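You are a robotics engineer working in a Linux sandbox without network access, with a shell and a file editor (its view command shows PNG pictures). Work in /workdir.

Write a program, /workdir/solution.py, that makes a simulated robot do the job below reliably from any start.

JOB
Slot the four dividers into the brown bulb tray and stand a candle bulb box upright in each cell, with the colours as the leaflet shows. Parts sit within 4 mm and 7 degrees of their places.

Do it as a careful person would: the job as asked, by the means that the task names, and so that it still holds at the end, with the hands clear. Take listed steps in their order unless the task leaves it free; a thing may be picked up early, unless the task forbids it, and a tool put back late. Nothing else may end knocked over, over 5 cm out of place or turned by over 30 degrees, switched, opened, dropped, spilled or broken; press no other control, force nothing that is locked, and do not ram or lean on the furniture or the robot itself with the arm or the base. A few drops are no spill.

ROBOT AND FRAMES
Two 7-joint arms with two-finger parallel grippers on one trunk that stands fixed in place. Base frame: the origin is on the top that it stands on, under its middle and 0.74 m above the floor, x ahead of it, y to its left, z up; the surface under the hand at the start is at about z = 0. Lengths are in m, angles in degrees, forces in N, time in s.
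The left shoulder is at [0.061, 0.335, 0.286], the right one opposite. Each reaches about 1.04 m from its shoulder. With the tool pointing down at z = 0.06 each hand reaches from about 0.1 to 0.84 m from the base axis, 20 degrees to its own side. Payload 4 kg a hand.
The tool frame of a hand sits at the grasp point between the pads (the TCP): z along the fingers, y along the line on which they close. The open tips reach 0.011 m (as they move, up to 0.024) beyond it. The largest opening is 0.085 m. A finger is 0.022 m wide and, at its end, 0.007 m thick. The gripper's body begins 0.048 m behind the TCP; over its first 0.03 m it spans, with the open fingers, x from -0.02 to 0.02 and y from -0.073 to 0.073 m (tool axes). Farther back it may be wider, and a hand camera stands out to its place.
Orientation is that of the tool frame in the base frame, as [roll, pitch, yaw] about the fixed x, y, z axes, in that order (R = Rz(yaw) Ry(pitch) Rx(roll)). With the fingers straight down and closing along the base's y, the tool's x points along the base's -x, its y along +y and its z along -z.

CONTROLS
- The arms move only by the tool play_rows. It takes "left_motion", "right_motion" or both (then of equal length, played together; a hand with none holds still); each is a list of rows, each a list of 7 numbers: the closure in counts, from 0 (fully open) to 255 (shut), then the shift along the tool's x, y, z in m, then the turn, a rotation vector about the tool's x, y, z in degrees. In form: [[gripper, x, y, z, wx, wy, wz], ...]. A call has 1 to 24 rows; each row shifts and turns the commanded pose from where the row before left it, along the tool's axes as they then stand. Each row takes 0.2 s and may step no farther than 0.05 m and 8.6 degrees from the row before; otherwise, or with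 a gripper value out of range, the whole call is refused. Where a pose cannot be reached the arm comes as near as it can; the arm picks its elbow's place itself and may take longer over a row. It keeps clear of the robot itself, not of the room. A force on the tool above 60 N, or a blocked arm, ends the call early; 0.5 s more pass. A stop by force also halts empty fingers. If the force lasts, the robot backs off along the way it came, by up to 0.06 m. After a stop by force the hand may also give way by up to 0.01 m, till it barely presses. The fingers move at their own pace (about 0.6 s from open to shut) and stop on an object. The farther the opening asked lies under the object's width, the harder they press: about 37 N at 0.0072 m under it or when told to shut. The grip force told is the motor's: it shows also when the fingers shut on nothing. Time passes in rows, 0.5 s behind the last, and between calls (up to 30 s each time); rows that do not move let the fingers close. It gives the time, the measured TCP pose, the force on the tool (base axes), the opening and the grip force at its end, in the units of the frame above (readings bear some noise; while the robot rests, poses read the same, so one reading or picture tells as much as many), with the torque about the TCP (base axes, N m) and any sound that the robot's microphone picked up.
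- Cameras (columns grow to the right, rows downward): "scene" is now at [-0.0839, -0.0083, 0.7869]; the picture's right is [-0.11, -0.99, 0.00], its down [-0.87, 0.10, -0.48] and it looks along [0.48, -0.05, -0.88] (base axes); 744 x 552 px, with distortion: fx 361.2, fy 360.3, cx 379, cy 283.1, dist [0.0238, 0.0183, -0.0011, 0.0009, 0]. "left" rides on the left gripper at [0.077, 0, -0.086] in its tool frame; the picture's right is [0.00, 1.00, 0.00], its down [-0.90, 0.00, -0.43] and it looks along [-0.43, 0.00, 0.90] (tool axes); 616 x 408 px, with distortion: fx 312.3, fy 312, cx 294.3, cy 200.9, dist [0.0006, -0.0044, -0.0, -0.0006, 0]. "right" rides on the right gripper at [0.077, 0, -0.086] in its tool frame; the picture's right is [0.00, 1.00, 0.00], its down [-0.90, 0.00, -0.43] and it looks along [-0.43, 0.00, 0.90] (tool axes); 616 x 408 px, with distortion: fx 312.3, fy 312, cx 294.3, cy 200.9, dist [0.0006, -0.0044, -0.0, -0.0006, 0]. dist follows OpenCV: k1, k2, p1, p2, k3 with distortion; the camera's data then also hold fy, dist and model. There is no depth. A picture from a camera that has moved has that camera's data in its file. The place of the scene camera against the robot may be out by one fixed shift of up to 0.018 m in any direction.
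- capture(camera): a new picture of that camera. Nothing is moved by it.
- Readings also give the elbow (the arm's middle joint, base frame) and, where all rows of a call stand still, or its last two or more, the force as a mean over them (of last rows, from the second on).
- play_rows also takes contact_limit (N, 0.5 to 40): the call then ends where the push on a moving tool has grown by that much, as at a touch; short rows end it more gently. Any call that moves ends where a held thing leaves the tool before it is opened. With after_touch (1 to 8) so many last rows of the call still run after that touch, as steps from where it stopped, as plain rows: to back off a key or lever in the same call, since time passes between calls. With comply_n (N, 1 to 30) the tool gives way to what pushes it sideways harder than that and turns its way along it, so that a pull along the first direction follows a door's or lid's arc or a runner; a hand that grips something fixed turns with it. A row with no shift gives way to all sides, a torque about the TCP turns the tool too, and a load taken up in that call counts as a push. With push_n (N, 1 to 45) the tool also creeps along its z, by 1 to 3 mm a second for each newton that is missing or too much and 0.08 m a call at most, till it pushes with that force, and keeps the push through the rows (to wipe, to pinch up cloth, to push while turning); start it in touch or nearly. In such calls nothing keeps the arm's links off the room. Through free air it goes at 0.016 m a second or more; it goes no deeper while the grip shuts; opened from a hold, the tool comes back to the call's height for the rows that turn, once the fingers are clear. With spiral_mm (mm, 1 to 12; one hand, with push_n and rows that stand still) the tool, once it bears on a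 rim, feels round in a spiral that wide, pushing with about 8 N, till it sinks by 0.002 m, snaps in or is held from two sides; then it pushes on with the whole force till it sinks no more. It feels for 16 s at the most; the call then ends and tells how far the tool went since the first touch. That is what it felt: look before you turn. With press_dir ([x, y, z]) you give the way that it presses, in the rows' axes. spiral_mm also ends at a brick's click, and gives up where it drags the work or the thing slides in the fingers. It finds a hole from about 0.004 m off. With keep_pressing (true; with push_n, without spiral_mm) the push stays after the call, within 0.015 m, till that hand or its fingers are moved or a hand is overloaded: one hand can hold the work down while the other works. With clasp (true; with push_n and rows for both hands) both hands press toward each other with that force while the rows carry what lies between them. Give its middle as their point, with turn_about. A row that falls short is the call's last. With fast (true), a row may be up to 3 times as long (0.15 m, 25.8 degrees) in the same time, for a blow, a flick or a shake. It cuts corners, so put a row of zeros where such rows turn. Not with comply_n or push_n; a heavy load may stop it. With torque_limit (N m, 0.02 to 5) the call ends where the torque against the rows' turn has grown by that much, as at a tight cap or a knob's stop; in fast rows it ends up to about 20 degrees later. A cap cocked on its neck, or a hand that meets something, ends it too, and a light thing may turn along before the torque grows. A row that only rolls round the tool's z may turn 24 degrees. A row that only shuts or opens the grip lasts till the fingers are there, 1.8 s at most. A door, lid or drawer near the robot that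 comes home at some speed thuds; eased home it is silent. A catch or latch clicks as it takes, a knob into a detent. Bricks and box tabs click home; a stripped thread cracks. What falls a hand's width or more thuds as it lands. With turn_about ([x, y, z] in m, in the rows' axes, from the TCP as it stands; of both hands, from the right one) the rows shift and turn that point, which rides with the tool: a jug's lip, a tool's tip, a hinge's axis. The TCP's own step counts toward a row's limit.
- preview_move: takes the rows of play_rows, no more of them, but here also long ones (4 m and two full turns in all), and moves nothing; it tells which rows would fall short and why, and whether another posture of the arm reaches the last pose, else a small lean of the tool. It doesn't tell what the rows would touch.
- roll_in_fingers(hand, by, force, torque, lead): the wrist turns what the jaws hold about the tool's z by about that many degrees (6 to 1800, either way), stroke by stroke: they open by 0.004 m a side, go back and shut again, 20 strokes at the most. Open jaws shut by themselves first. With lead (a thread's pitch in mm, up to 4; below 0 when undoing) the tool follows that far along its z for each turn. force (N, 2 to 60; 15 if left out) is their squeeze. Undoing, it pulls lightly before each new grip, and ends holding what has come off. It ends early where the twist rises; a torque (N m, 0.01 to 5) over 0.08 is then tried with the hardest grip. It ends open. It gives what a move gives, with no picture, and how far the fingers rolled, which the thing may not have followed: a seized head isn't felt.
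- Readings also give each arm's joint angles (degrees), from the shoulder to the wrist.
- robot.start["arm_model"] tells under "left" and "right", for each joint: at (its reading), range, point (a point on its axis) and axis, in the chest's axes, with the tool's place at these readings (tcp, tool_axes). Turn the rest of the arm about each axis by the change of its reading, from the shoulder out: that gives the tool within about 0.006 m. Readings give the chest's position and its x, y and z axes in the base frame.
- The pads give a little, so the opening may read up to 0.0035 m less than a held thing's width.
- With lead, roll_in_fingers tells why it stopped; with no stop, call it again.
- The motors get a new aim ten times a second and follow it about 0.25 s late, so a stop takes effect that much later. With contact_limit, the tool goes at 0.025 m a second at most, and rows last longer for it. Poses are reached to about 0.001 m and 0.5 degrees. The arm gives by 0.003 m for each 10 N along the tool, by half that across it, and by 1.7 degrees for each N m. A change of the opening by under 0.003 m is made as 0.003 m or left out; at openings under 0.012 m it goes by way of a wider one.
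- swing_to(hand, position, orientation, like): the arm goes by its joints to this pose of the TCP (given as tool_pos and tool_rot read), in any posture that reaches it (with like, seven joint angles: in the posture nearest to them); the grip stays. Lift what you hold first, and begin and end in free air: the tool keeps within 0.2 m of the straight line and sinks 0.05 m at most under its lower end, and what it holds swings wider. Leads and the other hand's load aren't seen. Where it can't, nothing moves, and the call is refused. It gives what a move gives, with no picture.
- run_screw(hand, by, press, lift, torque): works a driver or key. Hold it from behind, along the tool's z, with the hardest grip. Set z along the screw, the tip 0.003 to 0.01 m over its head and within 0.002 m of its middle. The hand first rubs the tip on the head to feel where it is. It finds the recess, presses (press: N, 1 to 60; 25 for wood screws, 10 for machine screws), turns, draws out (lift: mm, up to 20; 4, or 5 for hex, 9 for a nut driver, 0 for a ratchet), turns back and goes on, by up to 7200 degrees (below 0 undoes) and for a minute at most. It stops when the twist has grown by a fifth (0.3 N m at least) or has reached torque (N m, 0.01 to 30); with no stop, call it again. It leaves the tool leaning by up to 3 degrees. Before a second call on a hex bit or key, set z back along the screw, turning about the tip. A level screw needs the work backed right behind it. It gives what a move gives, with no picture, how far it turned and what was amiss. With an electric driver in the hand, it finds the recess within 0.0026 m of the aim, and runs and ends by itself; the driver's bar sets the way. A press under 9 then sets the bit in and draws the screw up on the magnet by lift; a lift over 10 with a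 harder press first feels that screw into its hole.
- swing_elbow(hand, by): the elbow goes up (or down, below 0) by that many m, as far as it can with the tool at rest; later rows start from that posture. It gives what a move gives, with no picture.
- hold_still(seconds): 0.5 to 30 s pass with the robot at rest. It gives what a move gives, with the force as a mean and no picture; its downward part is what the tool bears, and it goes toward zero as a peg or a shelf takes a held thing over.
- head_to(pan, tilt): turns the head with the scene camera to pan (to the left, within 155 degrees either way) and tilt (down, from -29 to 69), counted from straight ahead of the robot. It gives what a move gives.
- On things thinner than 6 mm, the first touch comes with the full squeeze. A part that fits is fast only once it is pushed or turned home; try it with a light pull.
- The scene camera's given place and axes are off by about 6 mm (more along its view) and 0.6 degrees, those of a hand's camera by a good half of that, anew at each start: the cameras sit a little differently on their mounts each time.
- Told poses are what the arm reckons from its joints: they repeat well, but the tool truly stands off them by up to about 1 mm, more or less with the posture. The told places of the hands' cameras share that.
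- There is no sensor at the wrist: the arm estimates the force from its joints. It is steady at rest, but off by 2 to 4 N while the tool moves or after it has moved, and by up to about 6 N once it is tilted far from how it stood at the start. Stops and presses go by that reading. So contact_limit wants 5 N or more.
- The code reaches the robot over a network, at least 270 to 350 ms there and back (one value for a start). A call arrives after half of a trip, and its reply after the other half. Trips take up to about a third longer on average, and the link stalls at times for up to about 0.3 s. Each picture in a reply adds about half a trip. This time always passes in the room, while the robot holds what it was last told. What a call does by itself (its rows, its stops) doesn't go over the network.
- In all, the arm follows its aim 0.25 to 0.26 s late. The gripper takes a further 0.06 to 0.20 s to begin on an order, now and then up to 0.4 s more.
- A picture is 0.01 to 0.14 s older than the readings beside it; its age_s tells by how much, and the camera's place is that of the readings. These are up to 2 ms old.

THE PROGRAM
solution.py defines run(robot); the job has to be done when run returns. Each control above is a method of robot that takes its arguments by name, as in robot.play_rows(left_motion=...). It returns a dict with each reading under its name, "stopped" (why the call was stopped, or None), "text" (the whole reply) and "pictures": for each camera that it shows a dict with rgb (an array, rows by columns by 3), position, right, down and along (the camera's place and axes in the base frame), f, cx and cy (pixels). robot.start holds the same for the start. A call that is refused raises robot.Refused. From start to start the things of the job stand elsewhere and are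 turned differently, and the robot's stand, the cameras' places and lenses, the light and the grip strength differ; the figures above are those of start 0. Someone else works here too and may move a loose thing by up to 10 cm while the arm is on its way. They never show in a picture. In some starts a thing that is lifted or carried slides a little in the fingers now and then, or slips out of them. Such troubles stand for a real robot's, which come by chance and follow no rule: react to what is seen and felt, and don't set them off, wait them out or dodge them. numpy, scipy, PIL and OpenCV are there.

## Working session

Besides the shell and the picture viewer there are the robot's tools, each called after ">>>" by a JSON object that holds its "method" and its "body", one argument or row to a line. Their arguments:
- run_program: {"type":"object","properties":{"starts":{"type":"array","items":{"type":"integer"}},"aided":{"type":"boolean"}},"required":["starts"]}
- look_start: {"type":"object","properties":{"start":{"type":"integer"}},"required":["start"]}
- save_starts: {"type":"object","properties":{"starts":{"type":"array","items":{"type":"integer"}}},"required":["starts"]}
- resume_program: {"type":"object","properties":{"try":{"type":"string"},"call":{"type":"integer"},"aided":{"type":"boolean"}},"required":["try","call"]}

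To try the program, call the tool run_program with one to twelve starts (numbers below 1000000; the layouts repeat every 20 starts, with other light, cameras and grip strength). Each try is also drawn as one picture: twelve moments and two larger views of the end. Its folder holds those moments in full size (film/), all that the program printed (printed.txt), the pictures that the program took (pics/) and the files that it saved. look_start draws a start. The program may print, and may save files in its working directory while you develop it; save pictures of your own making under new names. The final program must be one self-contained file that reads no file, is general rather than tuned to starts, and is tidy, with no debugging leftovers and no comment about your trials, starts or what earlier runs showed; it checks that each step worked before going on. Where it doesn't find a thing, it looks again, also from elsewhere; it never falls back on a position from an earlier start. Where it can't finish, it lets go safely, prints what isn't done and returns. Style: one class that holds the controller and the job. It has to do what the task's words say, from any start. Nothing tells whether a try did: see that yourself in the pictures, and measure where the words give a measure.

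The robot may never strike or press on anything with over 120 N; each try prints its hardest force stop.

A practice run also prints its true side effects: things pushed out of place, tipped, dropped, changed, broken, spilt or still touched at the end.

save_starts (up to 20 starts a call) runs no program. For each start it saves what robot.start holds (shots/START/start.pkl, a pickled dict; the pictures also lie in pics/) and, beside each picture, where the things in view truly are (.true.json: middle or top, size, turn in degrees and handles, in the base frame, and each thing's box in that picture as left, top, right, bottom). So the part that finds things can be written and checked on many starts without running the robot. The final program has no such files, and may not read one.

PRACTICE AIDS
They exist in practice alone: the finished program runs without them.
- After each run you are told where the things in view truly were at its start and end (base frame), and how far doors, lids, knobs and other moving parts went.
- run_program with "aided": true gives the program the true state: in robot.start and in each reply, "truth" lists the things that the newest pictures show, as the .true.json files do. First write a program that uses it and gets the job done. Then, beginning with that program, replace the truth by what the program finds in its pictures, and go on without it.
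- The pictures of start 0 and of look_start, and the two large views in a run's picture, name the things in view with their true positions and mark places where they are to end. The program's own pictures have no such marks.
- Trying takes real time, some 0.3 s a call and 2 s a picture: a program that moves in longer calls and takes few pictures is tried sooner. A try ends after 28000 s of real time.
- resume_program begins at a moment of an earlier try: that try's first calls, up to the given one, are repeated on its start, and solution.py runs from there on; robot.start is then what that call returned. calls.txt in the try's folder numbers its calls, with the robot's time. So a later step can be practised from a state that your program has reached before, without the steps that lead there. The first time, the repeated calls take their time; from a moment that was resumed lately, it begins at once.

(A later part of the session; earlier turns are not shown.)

View /workdir/v/m0.png

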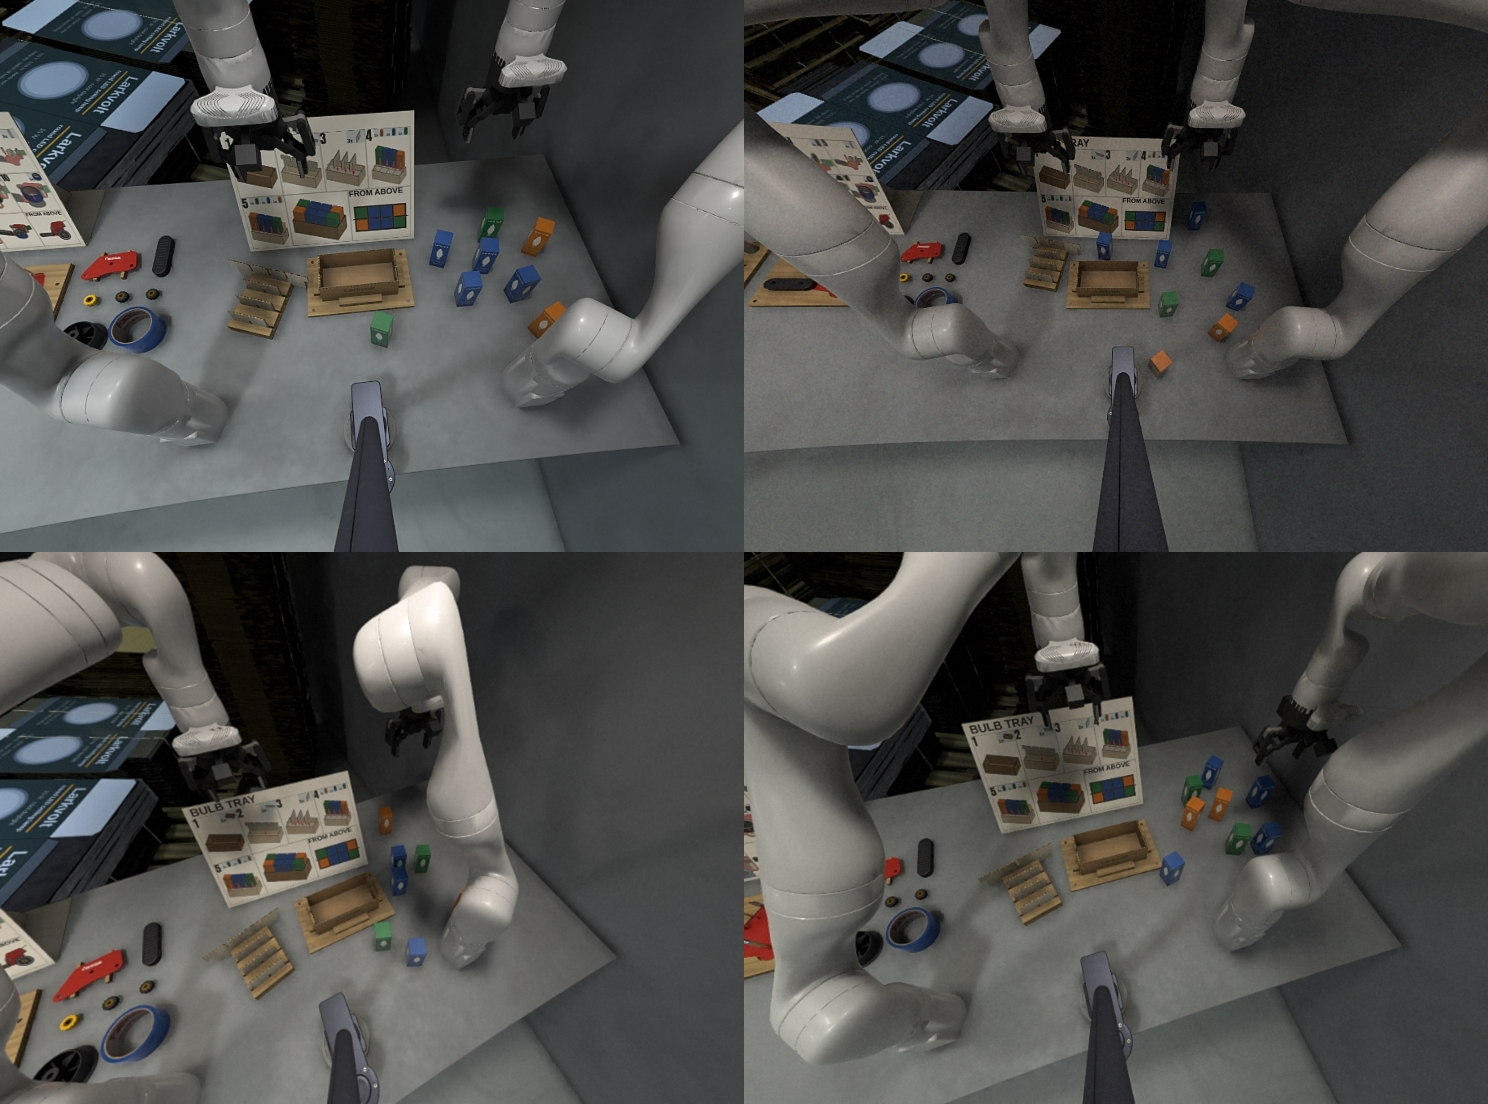

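View /workdir/v/m1.png

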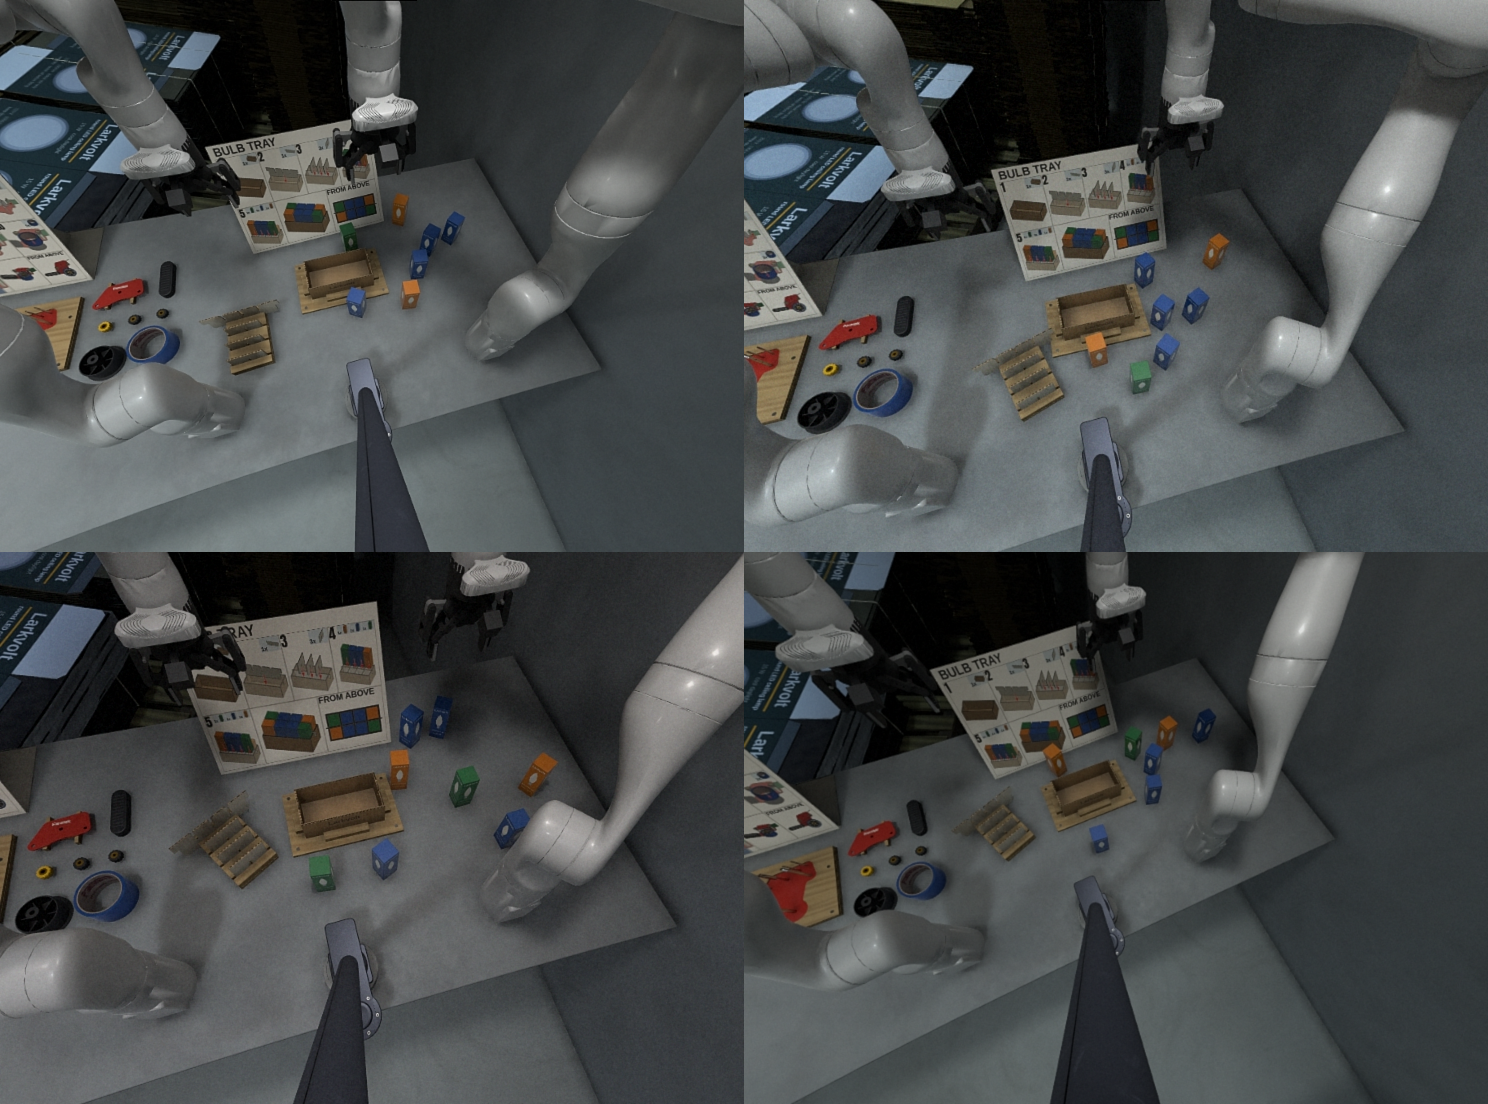

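View /workdir/v/m2.png

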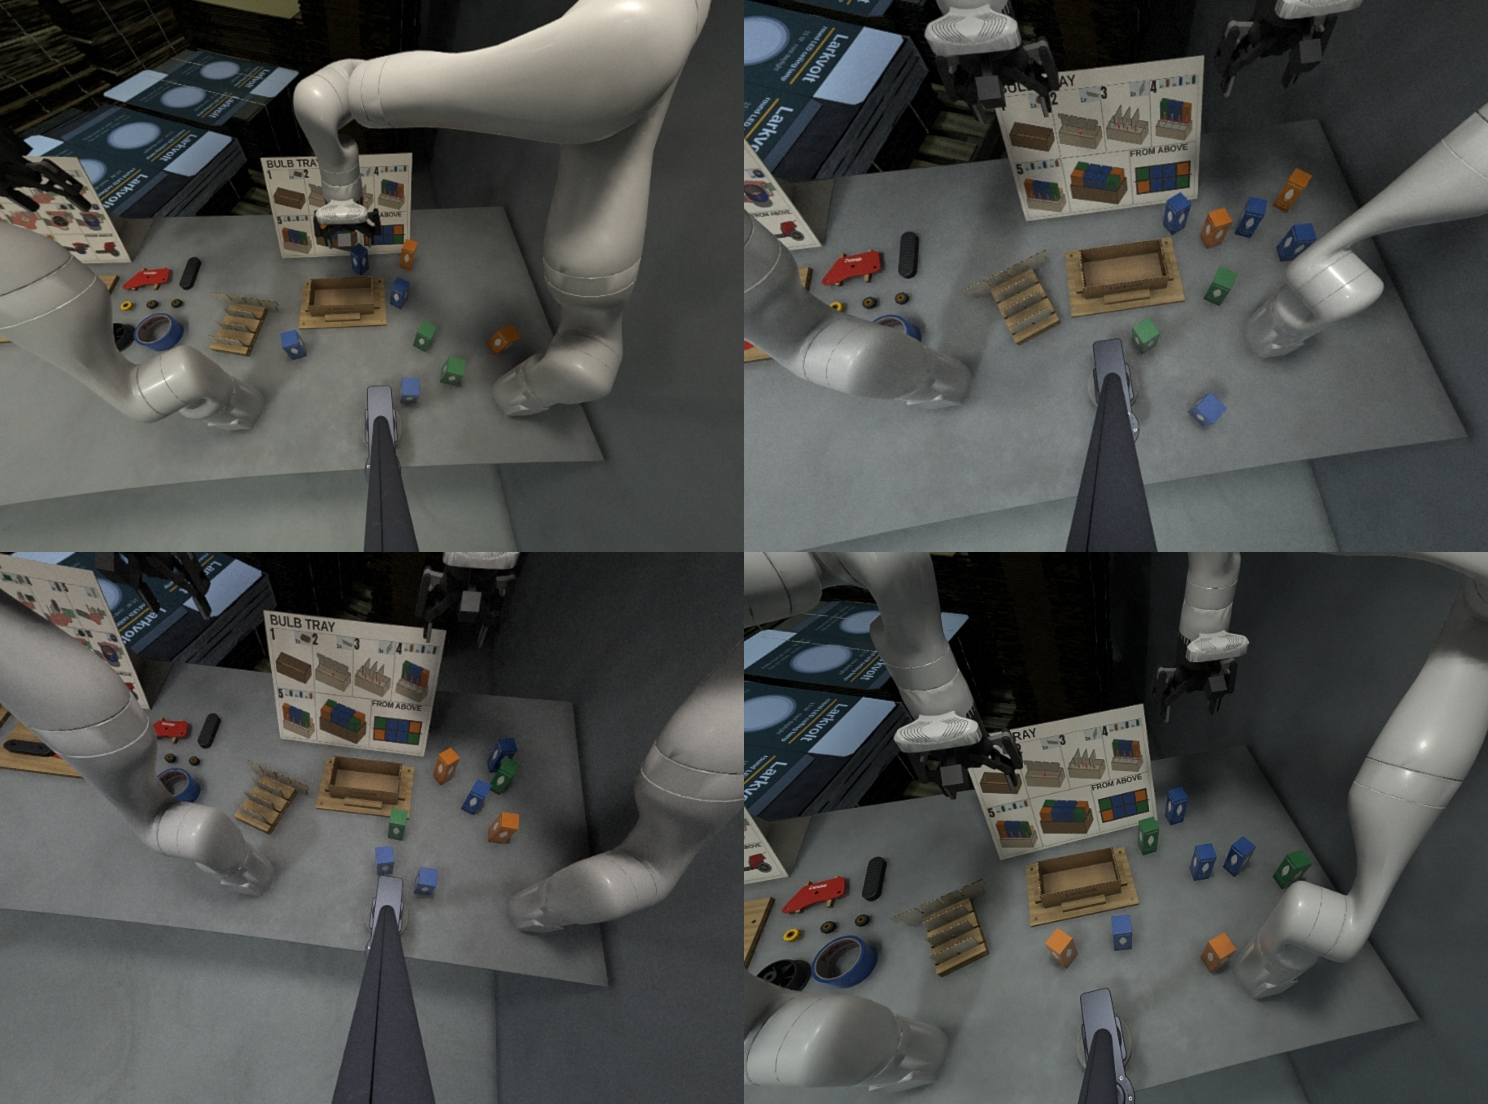

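View /workdir/v/m3.png

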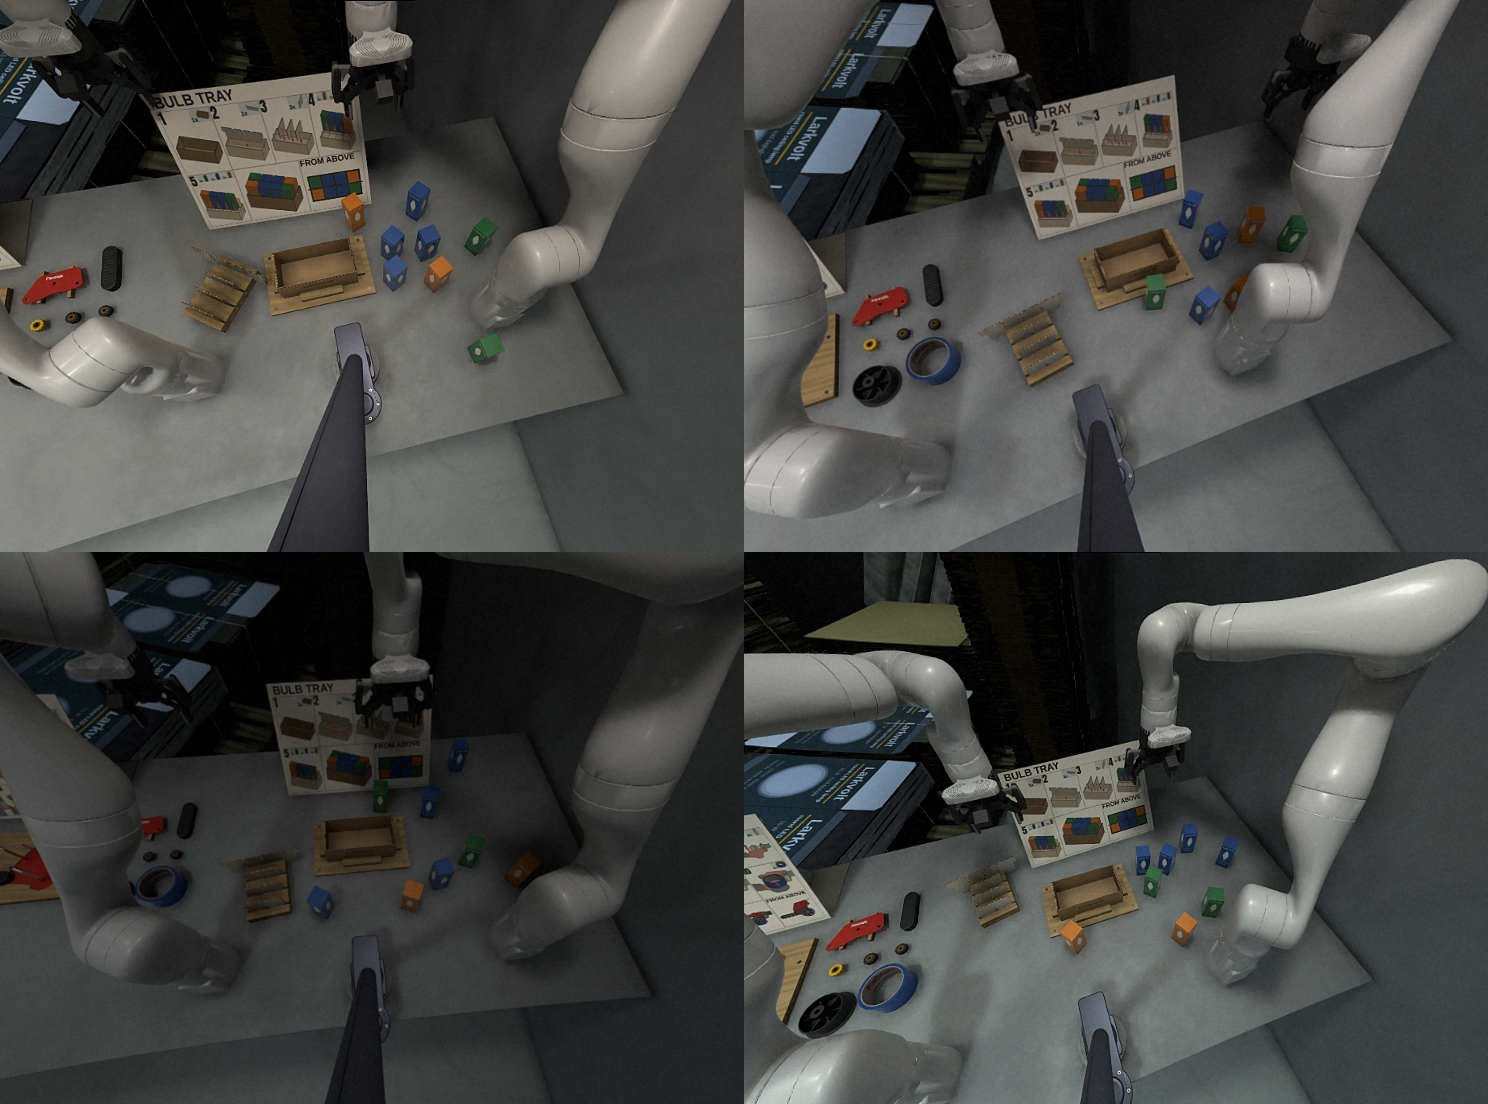

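View /workdir/v/m4.png

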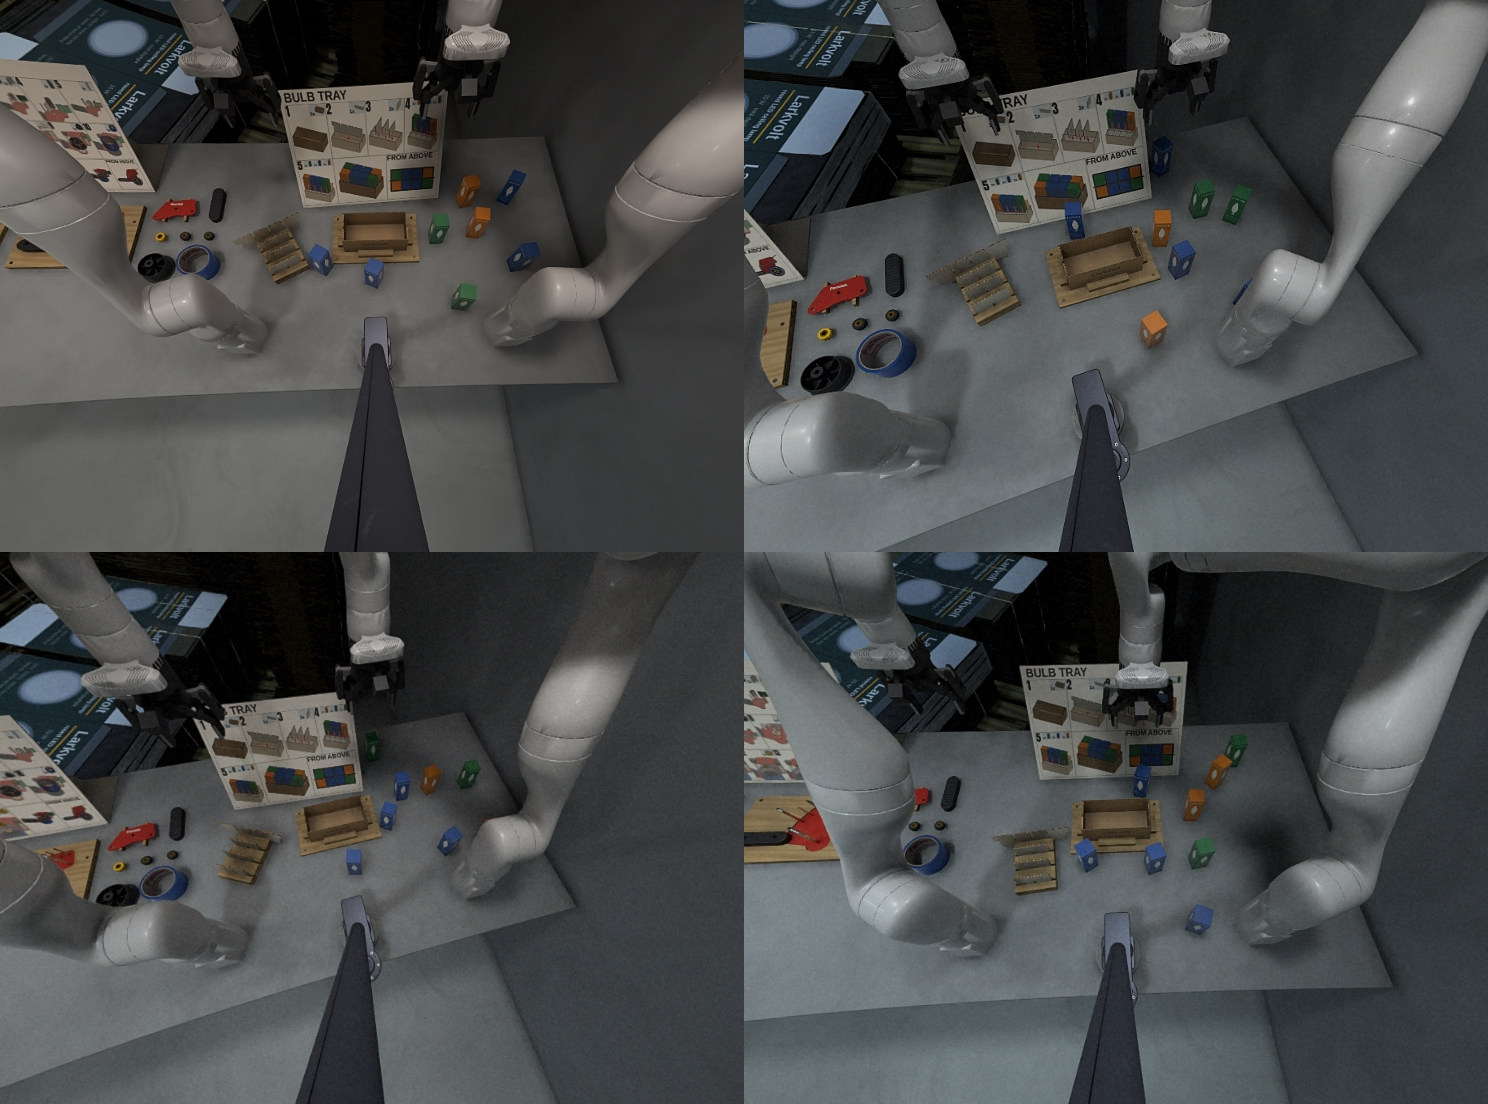

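```bash
cd /workdir; cat > dev/mont2.py <<'E'
import cv2, numpy as np
ims=[cv2.imread(f'shots/{i}/pics/000_{c}.png') for i,c in [(0,'left'),(9,'left'),(8,'right'),(4,'right'),(11,'left'),(15,'left')]]
ims=[cv2.rotate(i,cv2.ROTATE_180) for i in ims]
ims=[np.clip(255*(i/255.)**0.7,0,255).astype(np.uint8) for i in ims]
cv2.imwrite(f'v/h.png',np.vstack([np.hstack(ims[:2]),np.hstack(ims[2:4]),np.hstack(ims[4:])]))
E
python3 dev/mont2.py
```

```text
(no output)
```

View /workdir/v/h.png

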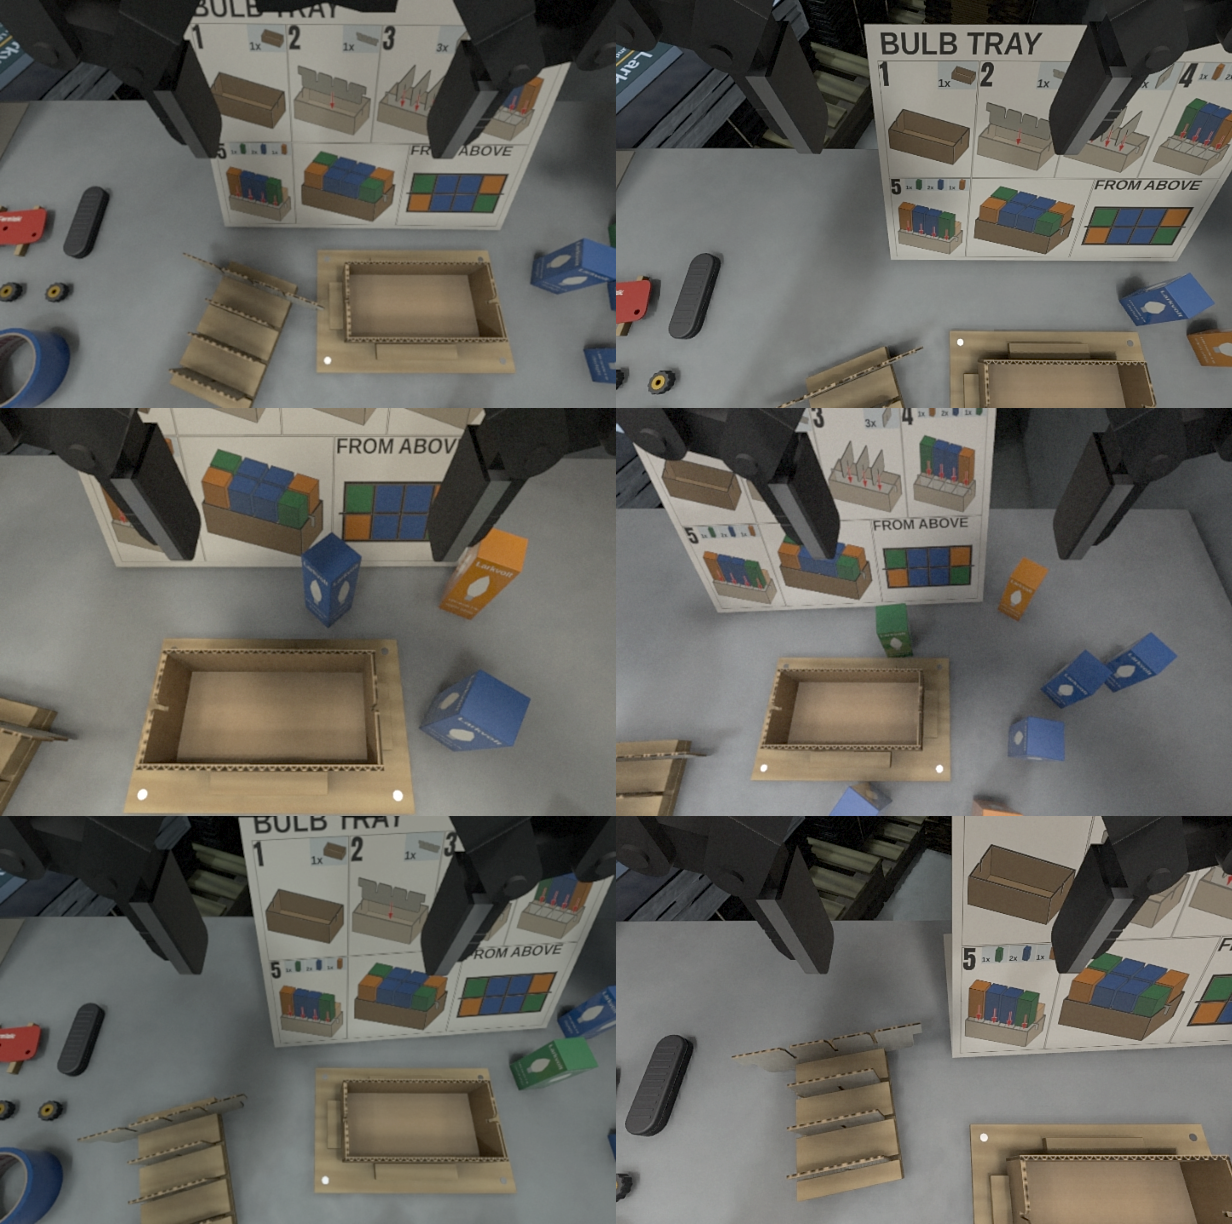

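```bash
cd /workdir; cat > dev/base.py <<'E'
import pickle, os, time
import numpy as np, cv2
from scipy.spatial.transform import Rotation as Rot

def down(yaw, pitch=0.0):
    """tool down; yaw = direction in which the camera looks; pitch>0 leans fingers forward"""
    return (Rot.from_euler('z', yaw, degrees=True) * Rot.from_euler('y', -pitch, degrees=True)).as_matrix() @ np.diag([-1., 1, -1])

class B:
    def __init__(s, robot):
        s.r = robot; s.last = robot.start; s.g = {'left': 0, 'right': 0}; s.log = []
    def pose(s, h):
        return np.array(s.last[h + '_tool_pos']), Rot.from_euler('xyz', s.last[h + '_tool_rot'], degrees=True).as_matrix()
    def rows(s, h, p, R, g=None, step=0.04, turn=8.0):
        p0, R0 = s.pose(h)
        if g is not None: s.g[h] = g
        w = Rot.from_matrix(R0.T @ R).as_rotvec()
        n = max(1, int(np.ceil(np.linalg.norm(p - p0) / step)), int(np.ceil(np.degrees(np.linalg.norm(w)) / turn)))
        out = []
        for i in range(n):
            Ri = R0 @ Rot.from_rotvec(w * i / n).as_matrix()
            out.append([s.g[h]] + list(map(float, Ri.T @ (p - p0) / n)) + list(map(float, np.degrees(w) / n)))
        return out
    def go(s, h, p, R, g=None, step=0.04, turn=8.0, **kw):
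        rows = s.rows(h, np.array(p, float), R, g, step, turn)
        for i in range(0, len(rows), 24):
            t=time.time()
            s.last = s.r.play_rows(**{h + '_motion': rows[i:i + 24]}, **kw)
            print('go', h, np.round(p, 4), '->', s.last[h + '_tool_pos'], s.last[h + '_tool_rot'], s.last[h+'_joint angles'], 'F', s.last[h+'_ft_force'], 'w', s.last[h+'_grip_width'], s.last[h+'_grasp_force'], 'stop', s.last['stopped'], list(s.last.get('pictures', {})), 'clock', s.last['clock'], 'real %.1f'%(time.time()-t))
        return s.last
    def snap(s, cam, tag=''):
        r = s.r.capture(camera=cam)
        s.log.append((tag, cam, r, dict((k,v) for k,v in s.last.items() if k!='pictures')))
        return r
    def save(s, name='log.pkl'):
        pickle.dump(s.log, open(name, 'wb'))
E
cat > dev/x1.py <<'E'

def run(robot):
    b = B(robot)
    print(os.getcwd(), [m for m in dir(robot) if not m.startswith('_')])
    print(b.go('right', [0.40, -0.35, 0.33], down(0))['text'])
    r=b.snap('left'); print(r['text'], list(r))
    b.go('left', [0.33, 0.1, 0.33], down(0))
    b.go('left', [0.33, 0.05, 0.25], down(0, 25)); b.snap('left', 'leaflet')
    b.go('left', [0.33, -0.005, 0.17], down(0)); b.snap('left', 'tray')
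    b.go('left', [0.36, -0.005, 0.11], down(0)); b.snap('left', 'tray')
    b.go('left', [0.34, -0.03, 0.12], down(-90)); b.snap('left', 'tray')
    b.go('left', [0.34, 0.2, 0.15], down(-20)); b.snap('left', 'rack')
    b.go('left', [0.27, 0.235, 0.11], down(-20)); b.snap('left', 'rack')
    b.go('left', [0.27, 0.235, 0.12], down(-20, 15)); b.snap('left', 'rack')
    b.go('left', [0.33, 0.215, 0.11], down(-20)); b.snap('left', 'rack')
    b.go('left', [0.33, 0.215, 0.12], down(-110)); b.snap('left', 'rack')
    for g in (50,100,130,140,150,200,220,240,255):
        p,R=b.pose('left'); b.go('left',p,R,g); b.snap('left','grip%d'%g)
    b.save()
E
cat dev/base.py dev/x1.py > solution.py
```

```text
(no output)
```

>>> {"method": "run_program", "body": {
  "starts": [0],
  "aided": true
}}

```text
start 0: the program ran to its end; ended at 41 s after 39 calls; force stops 0; side effects: none; picture: runs/002_start0/film.png
truly, at the start (base frame, m): long divider middle [0.363, 0.2, 0.039], turned -110.0 degrees; short divider middle [0.251, 0.241, 0.039], turned -110.0 degrees; short divider middle [0.288, 0.227, 0.039], turned -110.0 degrees; short divider middle [0.326, 0.214, 0.039], turned -110.0 degrees; green candle bulb box middle [0.438, -0.342, 0.05], turned 166.0 degrees; blue candle bulb box middle [0.267, -0.37, 0.05], turned 9.0 degrees; blue candle bulb box middle [0.351, -0.308, 0.05], turned 167.0 degrees; orange candle bulb box middle [0.173, -0.401, 0.05], turned -64.0 degrees; orange candle bulb box middle [0.389, -0.446, 0.05], turned 60.0 degrees; blue candle bulb box middle [0.382, -0.208, 0.05], turned 157.0 degrees; blue candle bulb box middle [0.268, -0.248, 0.05], turned 179.0 degrees; green candle bulb box middle [0.192, -0.044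, 0.05], turned 156.0 degrees; bulb tray leaflet middle [0.552, 0.051, 0.133], turned -91.0 degrees; brown bulb tray middle [0.34, -0.005, 0.04], turned -90.0 degrees; divider rack middle [0.307, 0.221, 0.013], turned -110.0 degrees
truly, at the end (base frame, m): long divider middle [0.363, 0.2, 0.039], turned -110.0 degrees; short divider middle [0.251, 0.241, 0.039], turned -110.0 degrees; short divider middle [0.288, 0.227, 0.039], turned -110.0 degrees; short divider middle [0.326, 0.214, 0.039], turned -110.0 degrees; green candle bulb box middle [0.438, -0.342, 0.05], turned 166.0 degrees; blue candle bulb box middle [0.267, -0.37, 0.05], turned 9.0 degrees; blue candle bulb box middle [0.351, -0.308, 0.05], turned 167.0 degrees; orange candle bulb box middle [0.173, -0.401, 0.05], turned -64.0 degrees; orange candle bulb box middle [0.389, -0.446, 0.05], turned 60.0 degrees; blue candle bulb box middle [0.382, -0.208, 0.05], turned 157.0 degrees; blue candle bulb box middle [0.268, -0.248, 0.05], turned 179.0 degrees; green candle bulb box middle [0.192, -0.044, 0.05], turned 156.0 degrees; divider rack middle [0.307, 0.221, 0.013], turned -110.0 degrees; brown bulb tray middle [0.34, -0.005, 0.04], turned -90.0 degrees; bulb tray leaflet middle [0.552, 0.051, 0.133], turned -91.0 degrees; black thumb nut middle [0.357, 0.481, 0.008], turned -90.0 degrees
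 clock 15.2 real 1.2
go left [0.27  0.235 0.11 ] -> [0.2698, 0.2353, 0.1104] [180.0, 0.0, 159.9] [-25.7, 23.7, -62.9, 139.3, 38.0, 35.6, 132.5] F [0.1, 1.4, -0.3] w 0.0851 0.0 stop None [] clock 17.2 real 0.8
go left [0.27  0.235 0.12 ] -> [0.2703, 0.2347, 0.1151] [179.7, 7.2, 159.7] [-36.1, 31.8, -84.2, 144.8, 59.7, 41.4, 105.3] F [-1.5, 0.3, -0.4] w 0.0851 0.1 stop None [] clock 19.6 real 0.9
go left [0.33  0.215 0.11 ] -> [0.3298, 0.2151, 0.1095] [-179.9, -0.1, 160.2] [-28.2, 42.8, -76.4, 128.9, 54.3, 54.2, 116.9] F [-1.0, 0.0, 1.1] w 0.0851 0.1 stop None [] clock 21.2 real 0.6
go left [0.33  0.215 0.12 ] -> [0.3309, 0.215, 0.1214] [179.8, 0.3, 69.9] [-18.8, 87.6, -120.4, 128.4, 68.3, 111.4, 175.7] F [-0.5, 1.1, 2.1] w 0.0851 0.1 stop None [] clock 25.0 real 1.5
go left [0.3309 0.215  0.1214] -> [0.3308, 0.2148, 0.1213] [179.8, 0.0, 70.0] [-18.6, 87.4, -120.2, 128.3, 68.3, 111.4, 175.5] F [-0.9, 0.7, 2.2] w 0.0684 0.1 stop None [] clock 26.6 real 0.6
go left [0.3308 0.2148 0.1213] -> [0.3308, 0.2148, 0.1213] [179.8, 0.0, 70.0] [-18.6, 87.4, -120.2, 128.3, 68.3, 111.4, 175.5] F [-0.9, 0.7, 2.2] w 0.0524 0.1 stop None [] clock 28.3 real 0.6
go left [0.3308 0.2148 0.1213] -> [0.3308, 0.2148, 0.1213] [179.8, 0.0, 70.0] [-18.6, 87.4, -120.2, 128.3, 68.3, 111.4, 175.5] F [-0.9, 0.7, 2.2] w 0.041 0.0 stop None [] clock 30.2 real 0.7
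go left [0.3308 0.2148 0.1213] -> [0.3308, 0.2148, 0.1213] [179.8, 0.0, 70.0] [-18.6, 87.4, -120.2, 128.3, 68.3, 111.4, 175.5] F [-0.9, 0.7, 2.2] w 0.0384 0.1 stop None [] clock 32.1 real 0.7
go left [0.3308 0.2148 0.1213] -> [0.3308, 0.2148, 0.1213] [179.8, 0.0, 70.0] [-18.6, 87.4, -120.2, 128.3, 68.3, 111.4, 175.5] F [-0.8, 0.7, 2.1] w 0.0353 0.0 stop None [] clock 34.0 real 0.7
go left [0.3308 0.2148 0.1213] -> [0.3308, 0.2148, 0.1213] [179.8, 0.0, 70.0] [-18.6, 87.4, -120.2, 128.3, 68.3, 111.4, 175.5] F [-0.9, 0.7, 2.1] w 0.0182 0.0 stop None [] clock 35.9 real 0.6
go left [0.3308 0.2148 0.1213] -> [0.3308, 0.2148, 0.1213] [179.8, 0.0, 70.0] [-18.6, 87.4, -120.2, 128.3, 68.3, 111.4, 175.5] F [-0.9, 0.7, 2.2] w 0.011 0.1 stop None [] clock 37.5 real 0.6
go left [0.3308 0.2148 0.1213] -> [0.3308, 0.2148, 0.1213] [179.8, 0.0, 70.0] [-18.6, 87.4, -120.2, 128.3, 68.3, 111.4, 175.5] F [-1.0, 0.7, 2.2] w 0.0046 0.0 stop None [] clock 39.2 real 0.6
go left [0.3308 0.2148 0.1213] -> [0.3308, 0.2148, 0.1213] [179.8, 0.0, 70.0] [-18.6, 87.4, -120.2, 128.3, 68.3, 111.4, 175.5] F [-0.9, 0.7, 2.1] w 0.0 29.5 stop None [] clock 40.8 real 0.6
```

```bash
cd /workdir; ls -R runs | head -80; head -c 5000 runs/002_start0/printed.txt; cat runs/002_start0/calls.txt | head -20
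```

```text
runs:
002_start0

runs/002_start0:
calls.txt
film
film.png
log.pkl
pics
printed.txt
solution.py

runs/002_start0/film:
00_0s.png
01_7s.png
02_7s.png
03_12s.png
04_17s.png
05_25s.png
06_25s.png
07_30s.png
08_36s.png
09_41s.png
10_41s.png
11_41s.png

runs/002_start0/pics:
000_left.json
000_left.png
000_right.json
000_right.png
000_scene.json
000_scene.png
002_left.json
002_left.png
005_left.json
005_left.png
008_left.json
008_left.png
010_left.json
010_left.png
013_left.json
013_left.png
015_left.json
015_left.png
018_left.json
018_left.png
020_left.json
020_left.png
022_left.json
022_left.png
025_left.json
025_left.png
027_left.json
027_left.png
029_left.json
029_left.png
032_left.json
032_left.png
034_left.json
034_left.png
036_left.json
036_left.png
039_left.json
039_left.png
041_left.json
041_left.png
043_left.json
043_left.png
045_left.json
045_left.png
/workdir/runs/002_start0 ['Refused', 'start']
go right [ 0.4  -0.35  0.33] -> [0.3991, -0.3497, 0.3299] [179.9, 0.2, 179.9] [-64.7, 32.2, -96.9, 96.3, 32.0, 88.0, 145.4] F [2.3, -0.3, -0.5] w 0.0851 0.0 stop None [] clock 1.3 real 0.6
clock: 1.3
left_tool_pos: [0.359, 0.1125, 0.3578]
left_tool_rot: [-180.0, -0.1, 180.0]
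left_ft_force: [0.1, 0.0, 0.0]
left_moment: [0.03, 0.0, 0.0]
left_grip_width: 0.0851
left_grasp_force: 0.1
left_joint angles: [15.7, 9.2, -24.1, 87.9, 3.7, 83.7, 140.1]
left_elbow: [0.124, 0.3179, 0.7021]
right_tool_pos: [0.3991, -0.3497, 0.3299]
right_tool_rot: [179.9, 0.2, 179.9]
right_ft_force: [2.3, -0.3, -0.5]
right_moment: [-0.02, 0.51, -0.2]
right_grip_width: 0.0851
right_grasp_force: 0.0
right_joint angles: [-64.7, 32.2, -96.9, 96.3, 32.0, 88.0, 145.4]
right_elbow: [0.1418, -0.533, 0.6451]
right joints allow a turn about the tool's z of: [350.0, -60.0]
chest position: [-0.0001, 0.0, 0.2858]
chest axes: [[1.0, 0.0, 0.0], [0.0, 1.0, 0.0], [0.0, 0.0, 1.0]]
head pan, tilt: [-6.3, 61.4]
taken ['stopped', 'text', 'taken', 'truth', 'pictures']
go left [0.33 0.1  0.33] -> [0.3298, 0.1003, 0.33] [179.9, 0.1, 180.0] [17.9, 7.8, -25.7, 94.7, 3.5, 78.3, 135.8] F [-1.0, 1.3, 0.9] w 0.0851 0.1 stop None [] clock 2.9 real 0.6
go left [0.33 0.05 0.25] -> [0.3303, 0.0497, 0.2503] [-180.0, 25.0, -179.8] [41.2, 8.3, -24.9, 115.7, 34.5, 51.2, 93.5] F [-1.3, -2.1, 0.0] w 0.0851 0.0 stop None [] clock 4.6 real 0.7
go left [ 0.33  -0.005  0.17 ] -> [0.3294, -0.0055, 0.1699] [-180.0, -0.1, 179.6] [31.3, 28.2, -28.4, 100.7, 15.8, 55.1, 114.3] F [-0.2, 0.5, 1.5] w 0.0851 0.2 stop None [] clock 6.7 real 0.8
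go left [ 0.36  -0.005  0.11 ] -> [0.3602, -0.0044, 0.1095] [-179.9, -0.2, -179.8] [30.6, 35.5, -25.8, 101.5, 19.8, 47.5, 114.0] F [-0.8, 2.2, 1.2] w 0.0851 0.0 stop None [] clock 8.5 real 0.7
go left [ 0.34 -0.03  0.12] -> [0.3405, -0.0297, 0.1209] [179.8, 0.1, 90.1] [15.6, 49.3, -63.1, 99.0, 49.1, 63.8, 175.3] F [-0.8, 2.0, -0.2] w 0.0851 0.0 stop None [] clock 12.1 real 1.5
go left [0.34 0.2  0.15] -> [0.3402, 0.1999, 0.1503] [-179.9, 0.0, 160.1] [-23.8, 27.5, -64.7, 123.2, 33.3, 49.4, 138.6] F [-0.6, -0.6, 0.6] w 0.0851 0.0 stop None [] clock 15.2 real 1.2
go left [0.27  0.235 0.11 ] -> [0.2698, 0.2353, 0.1104] [180.0, 0.0, 159.9] [-25.7, 23.7, -62.9, 139.3, 38.0, 35.6, 132.5] F [0.1, 1.4, -0.3] w 0.0851 0.0 stop None [] clock 17.2 real 0.8
go left [0.27  0.235 0.12 ] -> [0.2703, 0.2347, 0.1151] [179.7, 7.2, 159.7] [-36.1, 31.8, -84.2, 144.8, 59.7, 41.4, 105.3] F [-1.5, 0.3, -0.4] w 0.0851 0.1 stop None [] clock 19.6 real 0.9
go left [0.33  0.215 0.11 ] -> [0.3298, 0.2151, 0.1095] [-179.9, -0.1, 160.2] [-28.2, 42.8, -76.4, 128.9, 54.3, 54.2, 116.9] F [-1.0, 0.0, 1.1] w 0.0851 0.1 stop None [] clock 21.2 real 0.6
go left [0.33  0.215 0.12 ] -> [0.3309, 0.215, 0.1214] [179.8, 0.3, 69.9] [-18.8, 87.6, -120.4, 128.4, 68.3, 111.4, 175.7] F [-0.5, 1.1, 2.1] w 0.0851 0.1 stop None [] clock 25.0 real 1.5
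go left [0.3309 0.215  0.1214] -> [0.3308, 0.2148, 0.1213] [179.8, 0.0, 70.0] [-18.6, 87.4, -120.2, 128.3, 68.3, 111.4, 175.5] F [-0.9, 0.7, 2.2] w 0.0684 0.1 stop None [] clock 26.6 real 0.6
go left [0.3308 0.2148 0.1213] -> [0.3308, 0.2148, 0.1213] [179.8, 0.0, 70.0] [-18.6, 87.4, -120.2, 128.3, 68.3, 111.4, 175.5] F [-0.9, 0.7, 2.2] w 0.0524 0.1 stop None [] clock 28.3 real 0.6
go left [0.3308 0.2148 0.1213] -> [0.3308, 0.2148, 0.1213] [179.8, 0.0, 70.0] [-18.6, 87.4, -120.2, 128.3, 68.3, 111.4, 175.5] F [-0.9, 0.7, 2.2] w 0.041 0.0 stop None [] clock 30.2 real 0.7
go left [0.3308 0.2148 0.1213] -> [0.3308, 0.2148, 0.1213] [179.8, 0.0, 70.0] [-18.6, 87.4, -120.2, 128.3, 68.3, 111.4, 175.5] F [-0.9, 0.7, 2.2] w 0.0384 0.1 stop None [] clock 32.1 real 0.7
go left [0.3308 0.2148 0.1213] -> [0.3308, 0.2148, 0.1213] [179.8, 0.0, 70.0] [-18.6, 87.4, -120.2, 128.3, 68.3, 111.4, 175.5] F [-0.8, 0.7, 2.1] w 0.0353 0.0 stop None [] clock 34.0 real 0.7
go left [0.3308 0.2148 0.1213] -> [0.3308, 0.2148, 0.1213] [179.8, 0.0, 70.0] [-18.6, 87.4, -120.2, 128.3, 68.3, 111.4, 175.5] F [-0.9, 0.7, 2.1] w 0.0182 0.0 stop None [] clock 35.9 real 0.6
go left [0.3308 0.2148 0.1213] -> [0.3308, 0.2148, 0.1213] [179.8, 0.0, 70.0] [-18.6, 87.4, -120.2, 128.3, 68.3, 111.4, 175.5] F [-0.9, 0.7, 2.2] w 0.011 0.1 stop None [] clock 37.5 real 0.6
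go left [0.3308 0.2148 0.1213] -> [0.3308, 0.2148, 0.1213] [179.8, 0.0, 70.0] [-18.6, 87.4, -120.2, 128.3, 68.3, 111.4, 175.5] F [-1.0, 0.7, 2.2] w 0.0046 0.0 stop None [] clock 39.2 real 0.6
go left [0.3308 0.2148 0.1213] -> [0.3308, 0.2148, 0.1213] [179.8, 0.0, 70.0] [-18.6, 87.4, -120.2, 128.3, 68.3, 111.4, 175.5] F [-0.9, 0.7, 2.1] w 0.0 29.5 stop None [] clock 40.8 real 0.6
1 1.3 s play_rows
2 1.6 s capture
3 2.9 s play_rows
4 4.6 s play_rows
5 4.9 s capture
6 6.7 s play_rows
7 7.0 s capture
8 8.5 s play_rows
9 8.7 s capture
10 12.1 s play_rows
11 12.4 s capture
12 15.2 s play_rows
13 15.4 s capture
14 17.2 s play_rows
15 17.5 s capture
16 19.6 s play_rows
17 19.9 s capture
18 21.2 s play_rows
19 21.5 s capture
20 25.0 s play_rows
```

View /workdir/runs/002_start0/film.png

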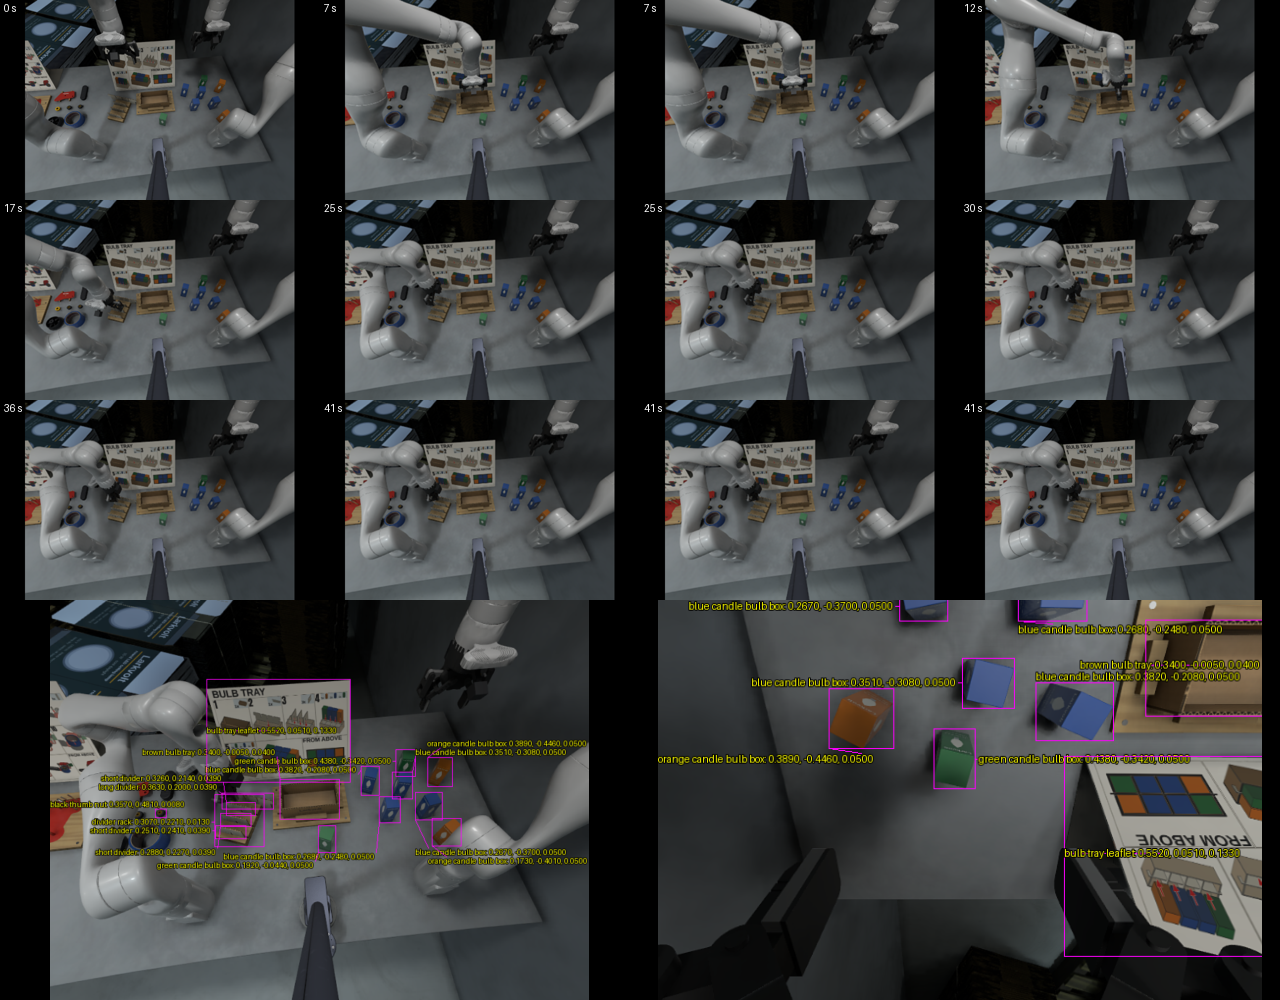

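```bash
cd /workdir; cat > dev/sheet.py <<'E'
import cv2, numpy as np, sys
# usage: sheet.py out cols scale files...
out,cols,sc=sys.argv[1],int(sys.argv[2]),float(sys.argv[3])
ims=[]
for f in sys.argv[4:]:
    i=cv2.imread(f)
    if 'scene' not in f and 'pics/' in f: i=cv2.rotate(i,cv2.ROTATE_180)
    if 'pics/' in f:
        g=np.percentile(i,99); i=np.clip(255*(i/max(g,60))**0.8,0,255).astype(np.uint8)
    i=cv2.resize(i,(int(616*sc),int(616*sc*i.shape[0]/i.shape[1])),interpolation=cv2.INTER_CUBIC if sc>1 else cv2.INTER_AREA)
    cv2.putText(i,f.split('/')[-1],(3,12),0,0.45,(0,255,255),1); ims.append(i)
H=max(i.shape[0] for i in ims)
ims=[np.pad(i,((0,H-i.shape[0]),(0,0),(0,0))) for i in ims]
while len(ims)%cols: ims.append(ims[0]*0)
cv2.imwrite(out,np.vstack([np.hstack(ims[k:k+cols]) for k in range(0,len(ims),cols)]))
E
P=runs/002_start0/pics; python3 dev/sheet.py v/a.png 2 1.3 $P/005_left.png $P/008_left.png $P/010_left.png $P/013_left.png;  python3 dev/sheet.py v/b.png 2 1.3 $P/015_left.png $P/018_left.png $P/020_left.png $P/022_left.png $P/025_left.png $P/045_left.png
```

```text
(no output)
```

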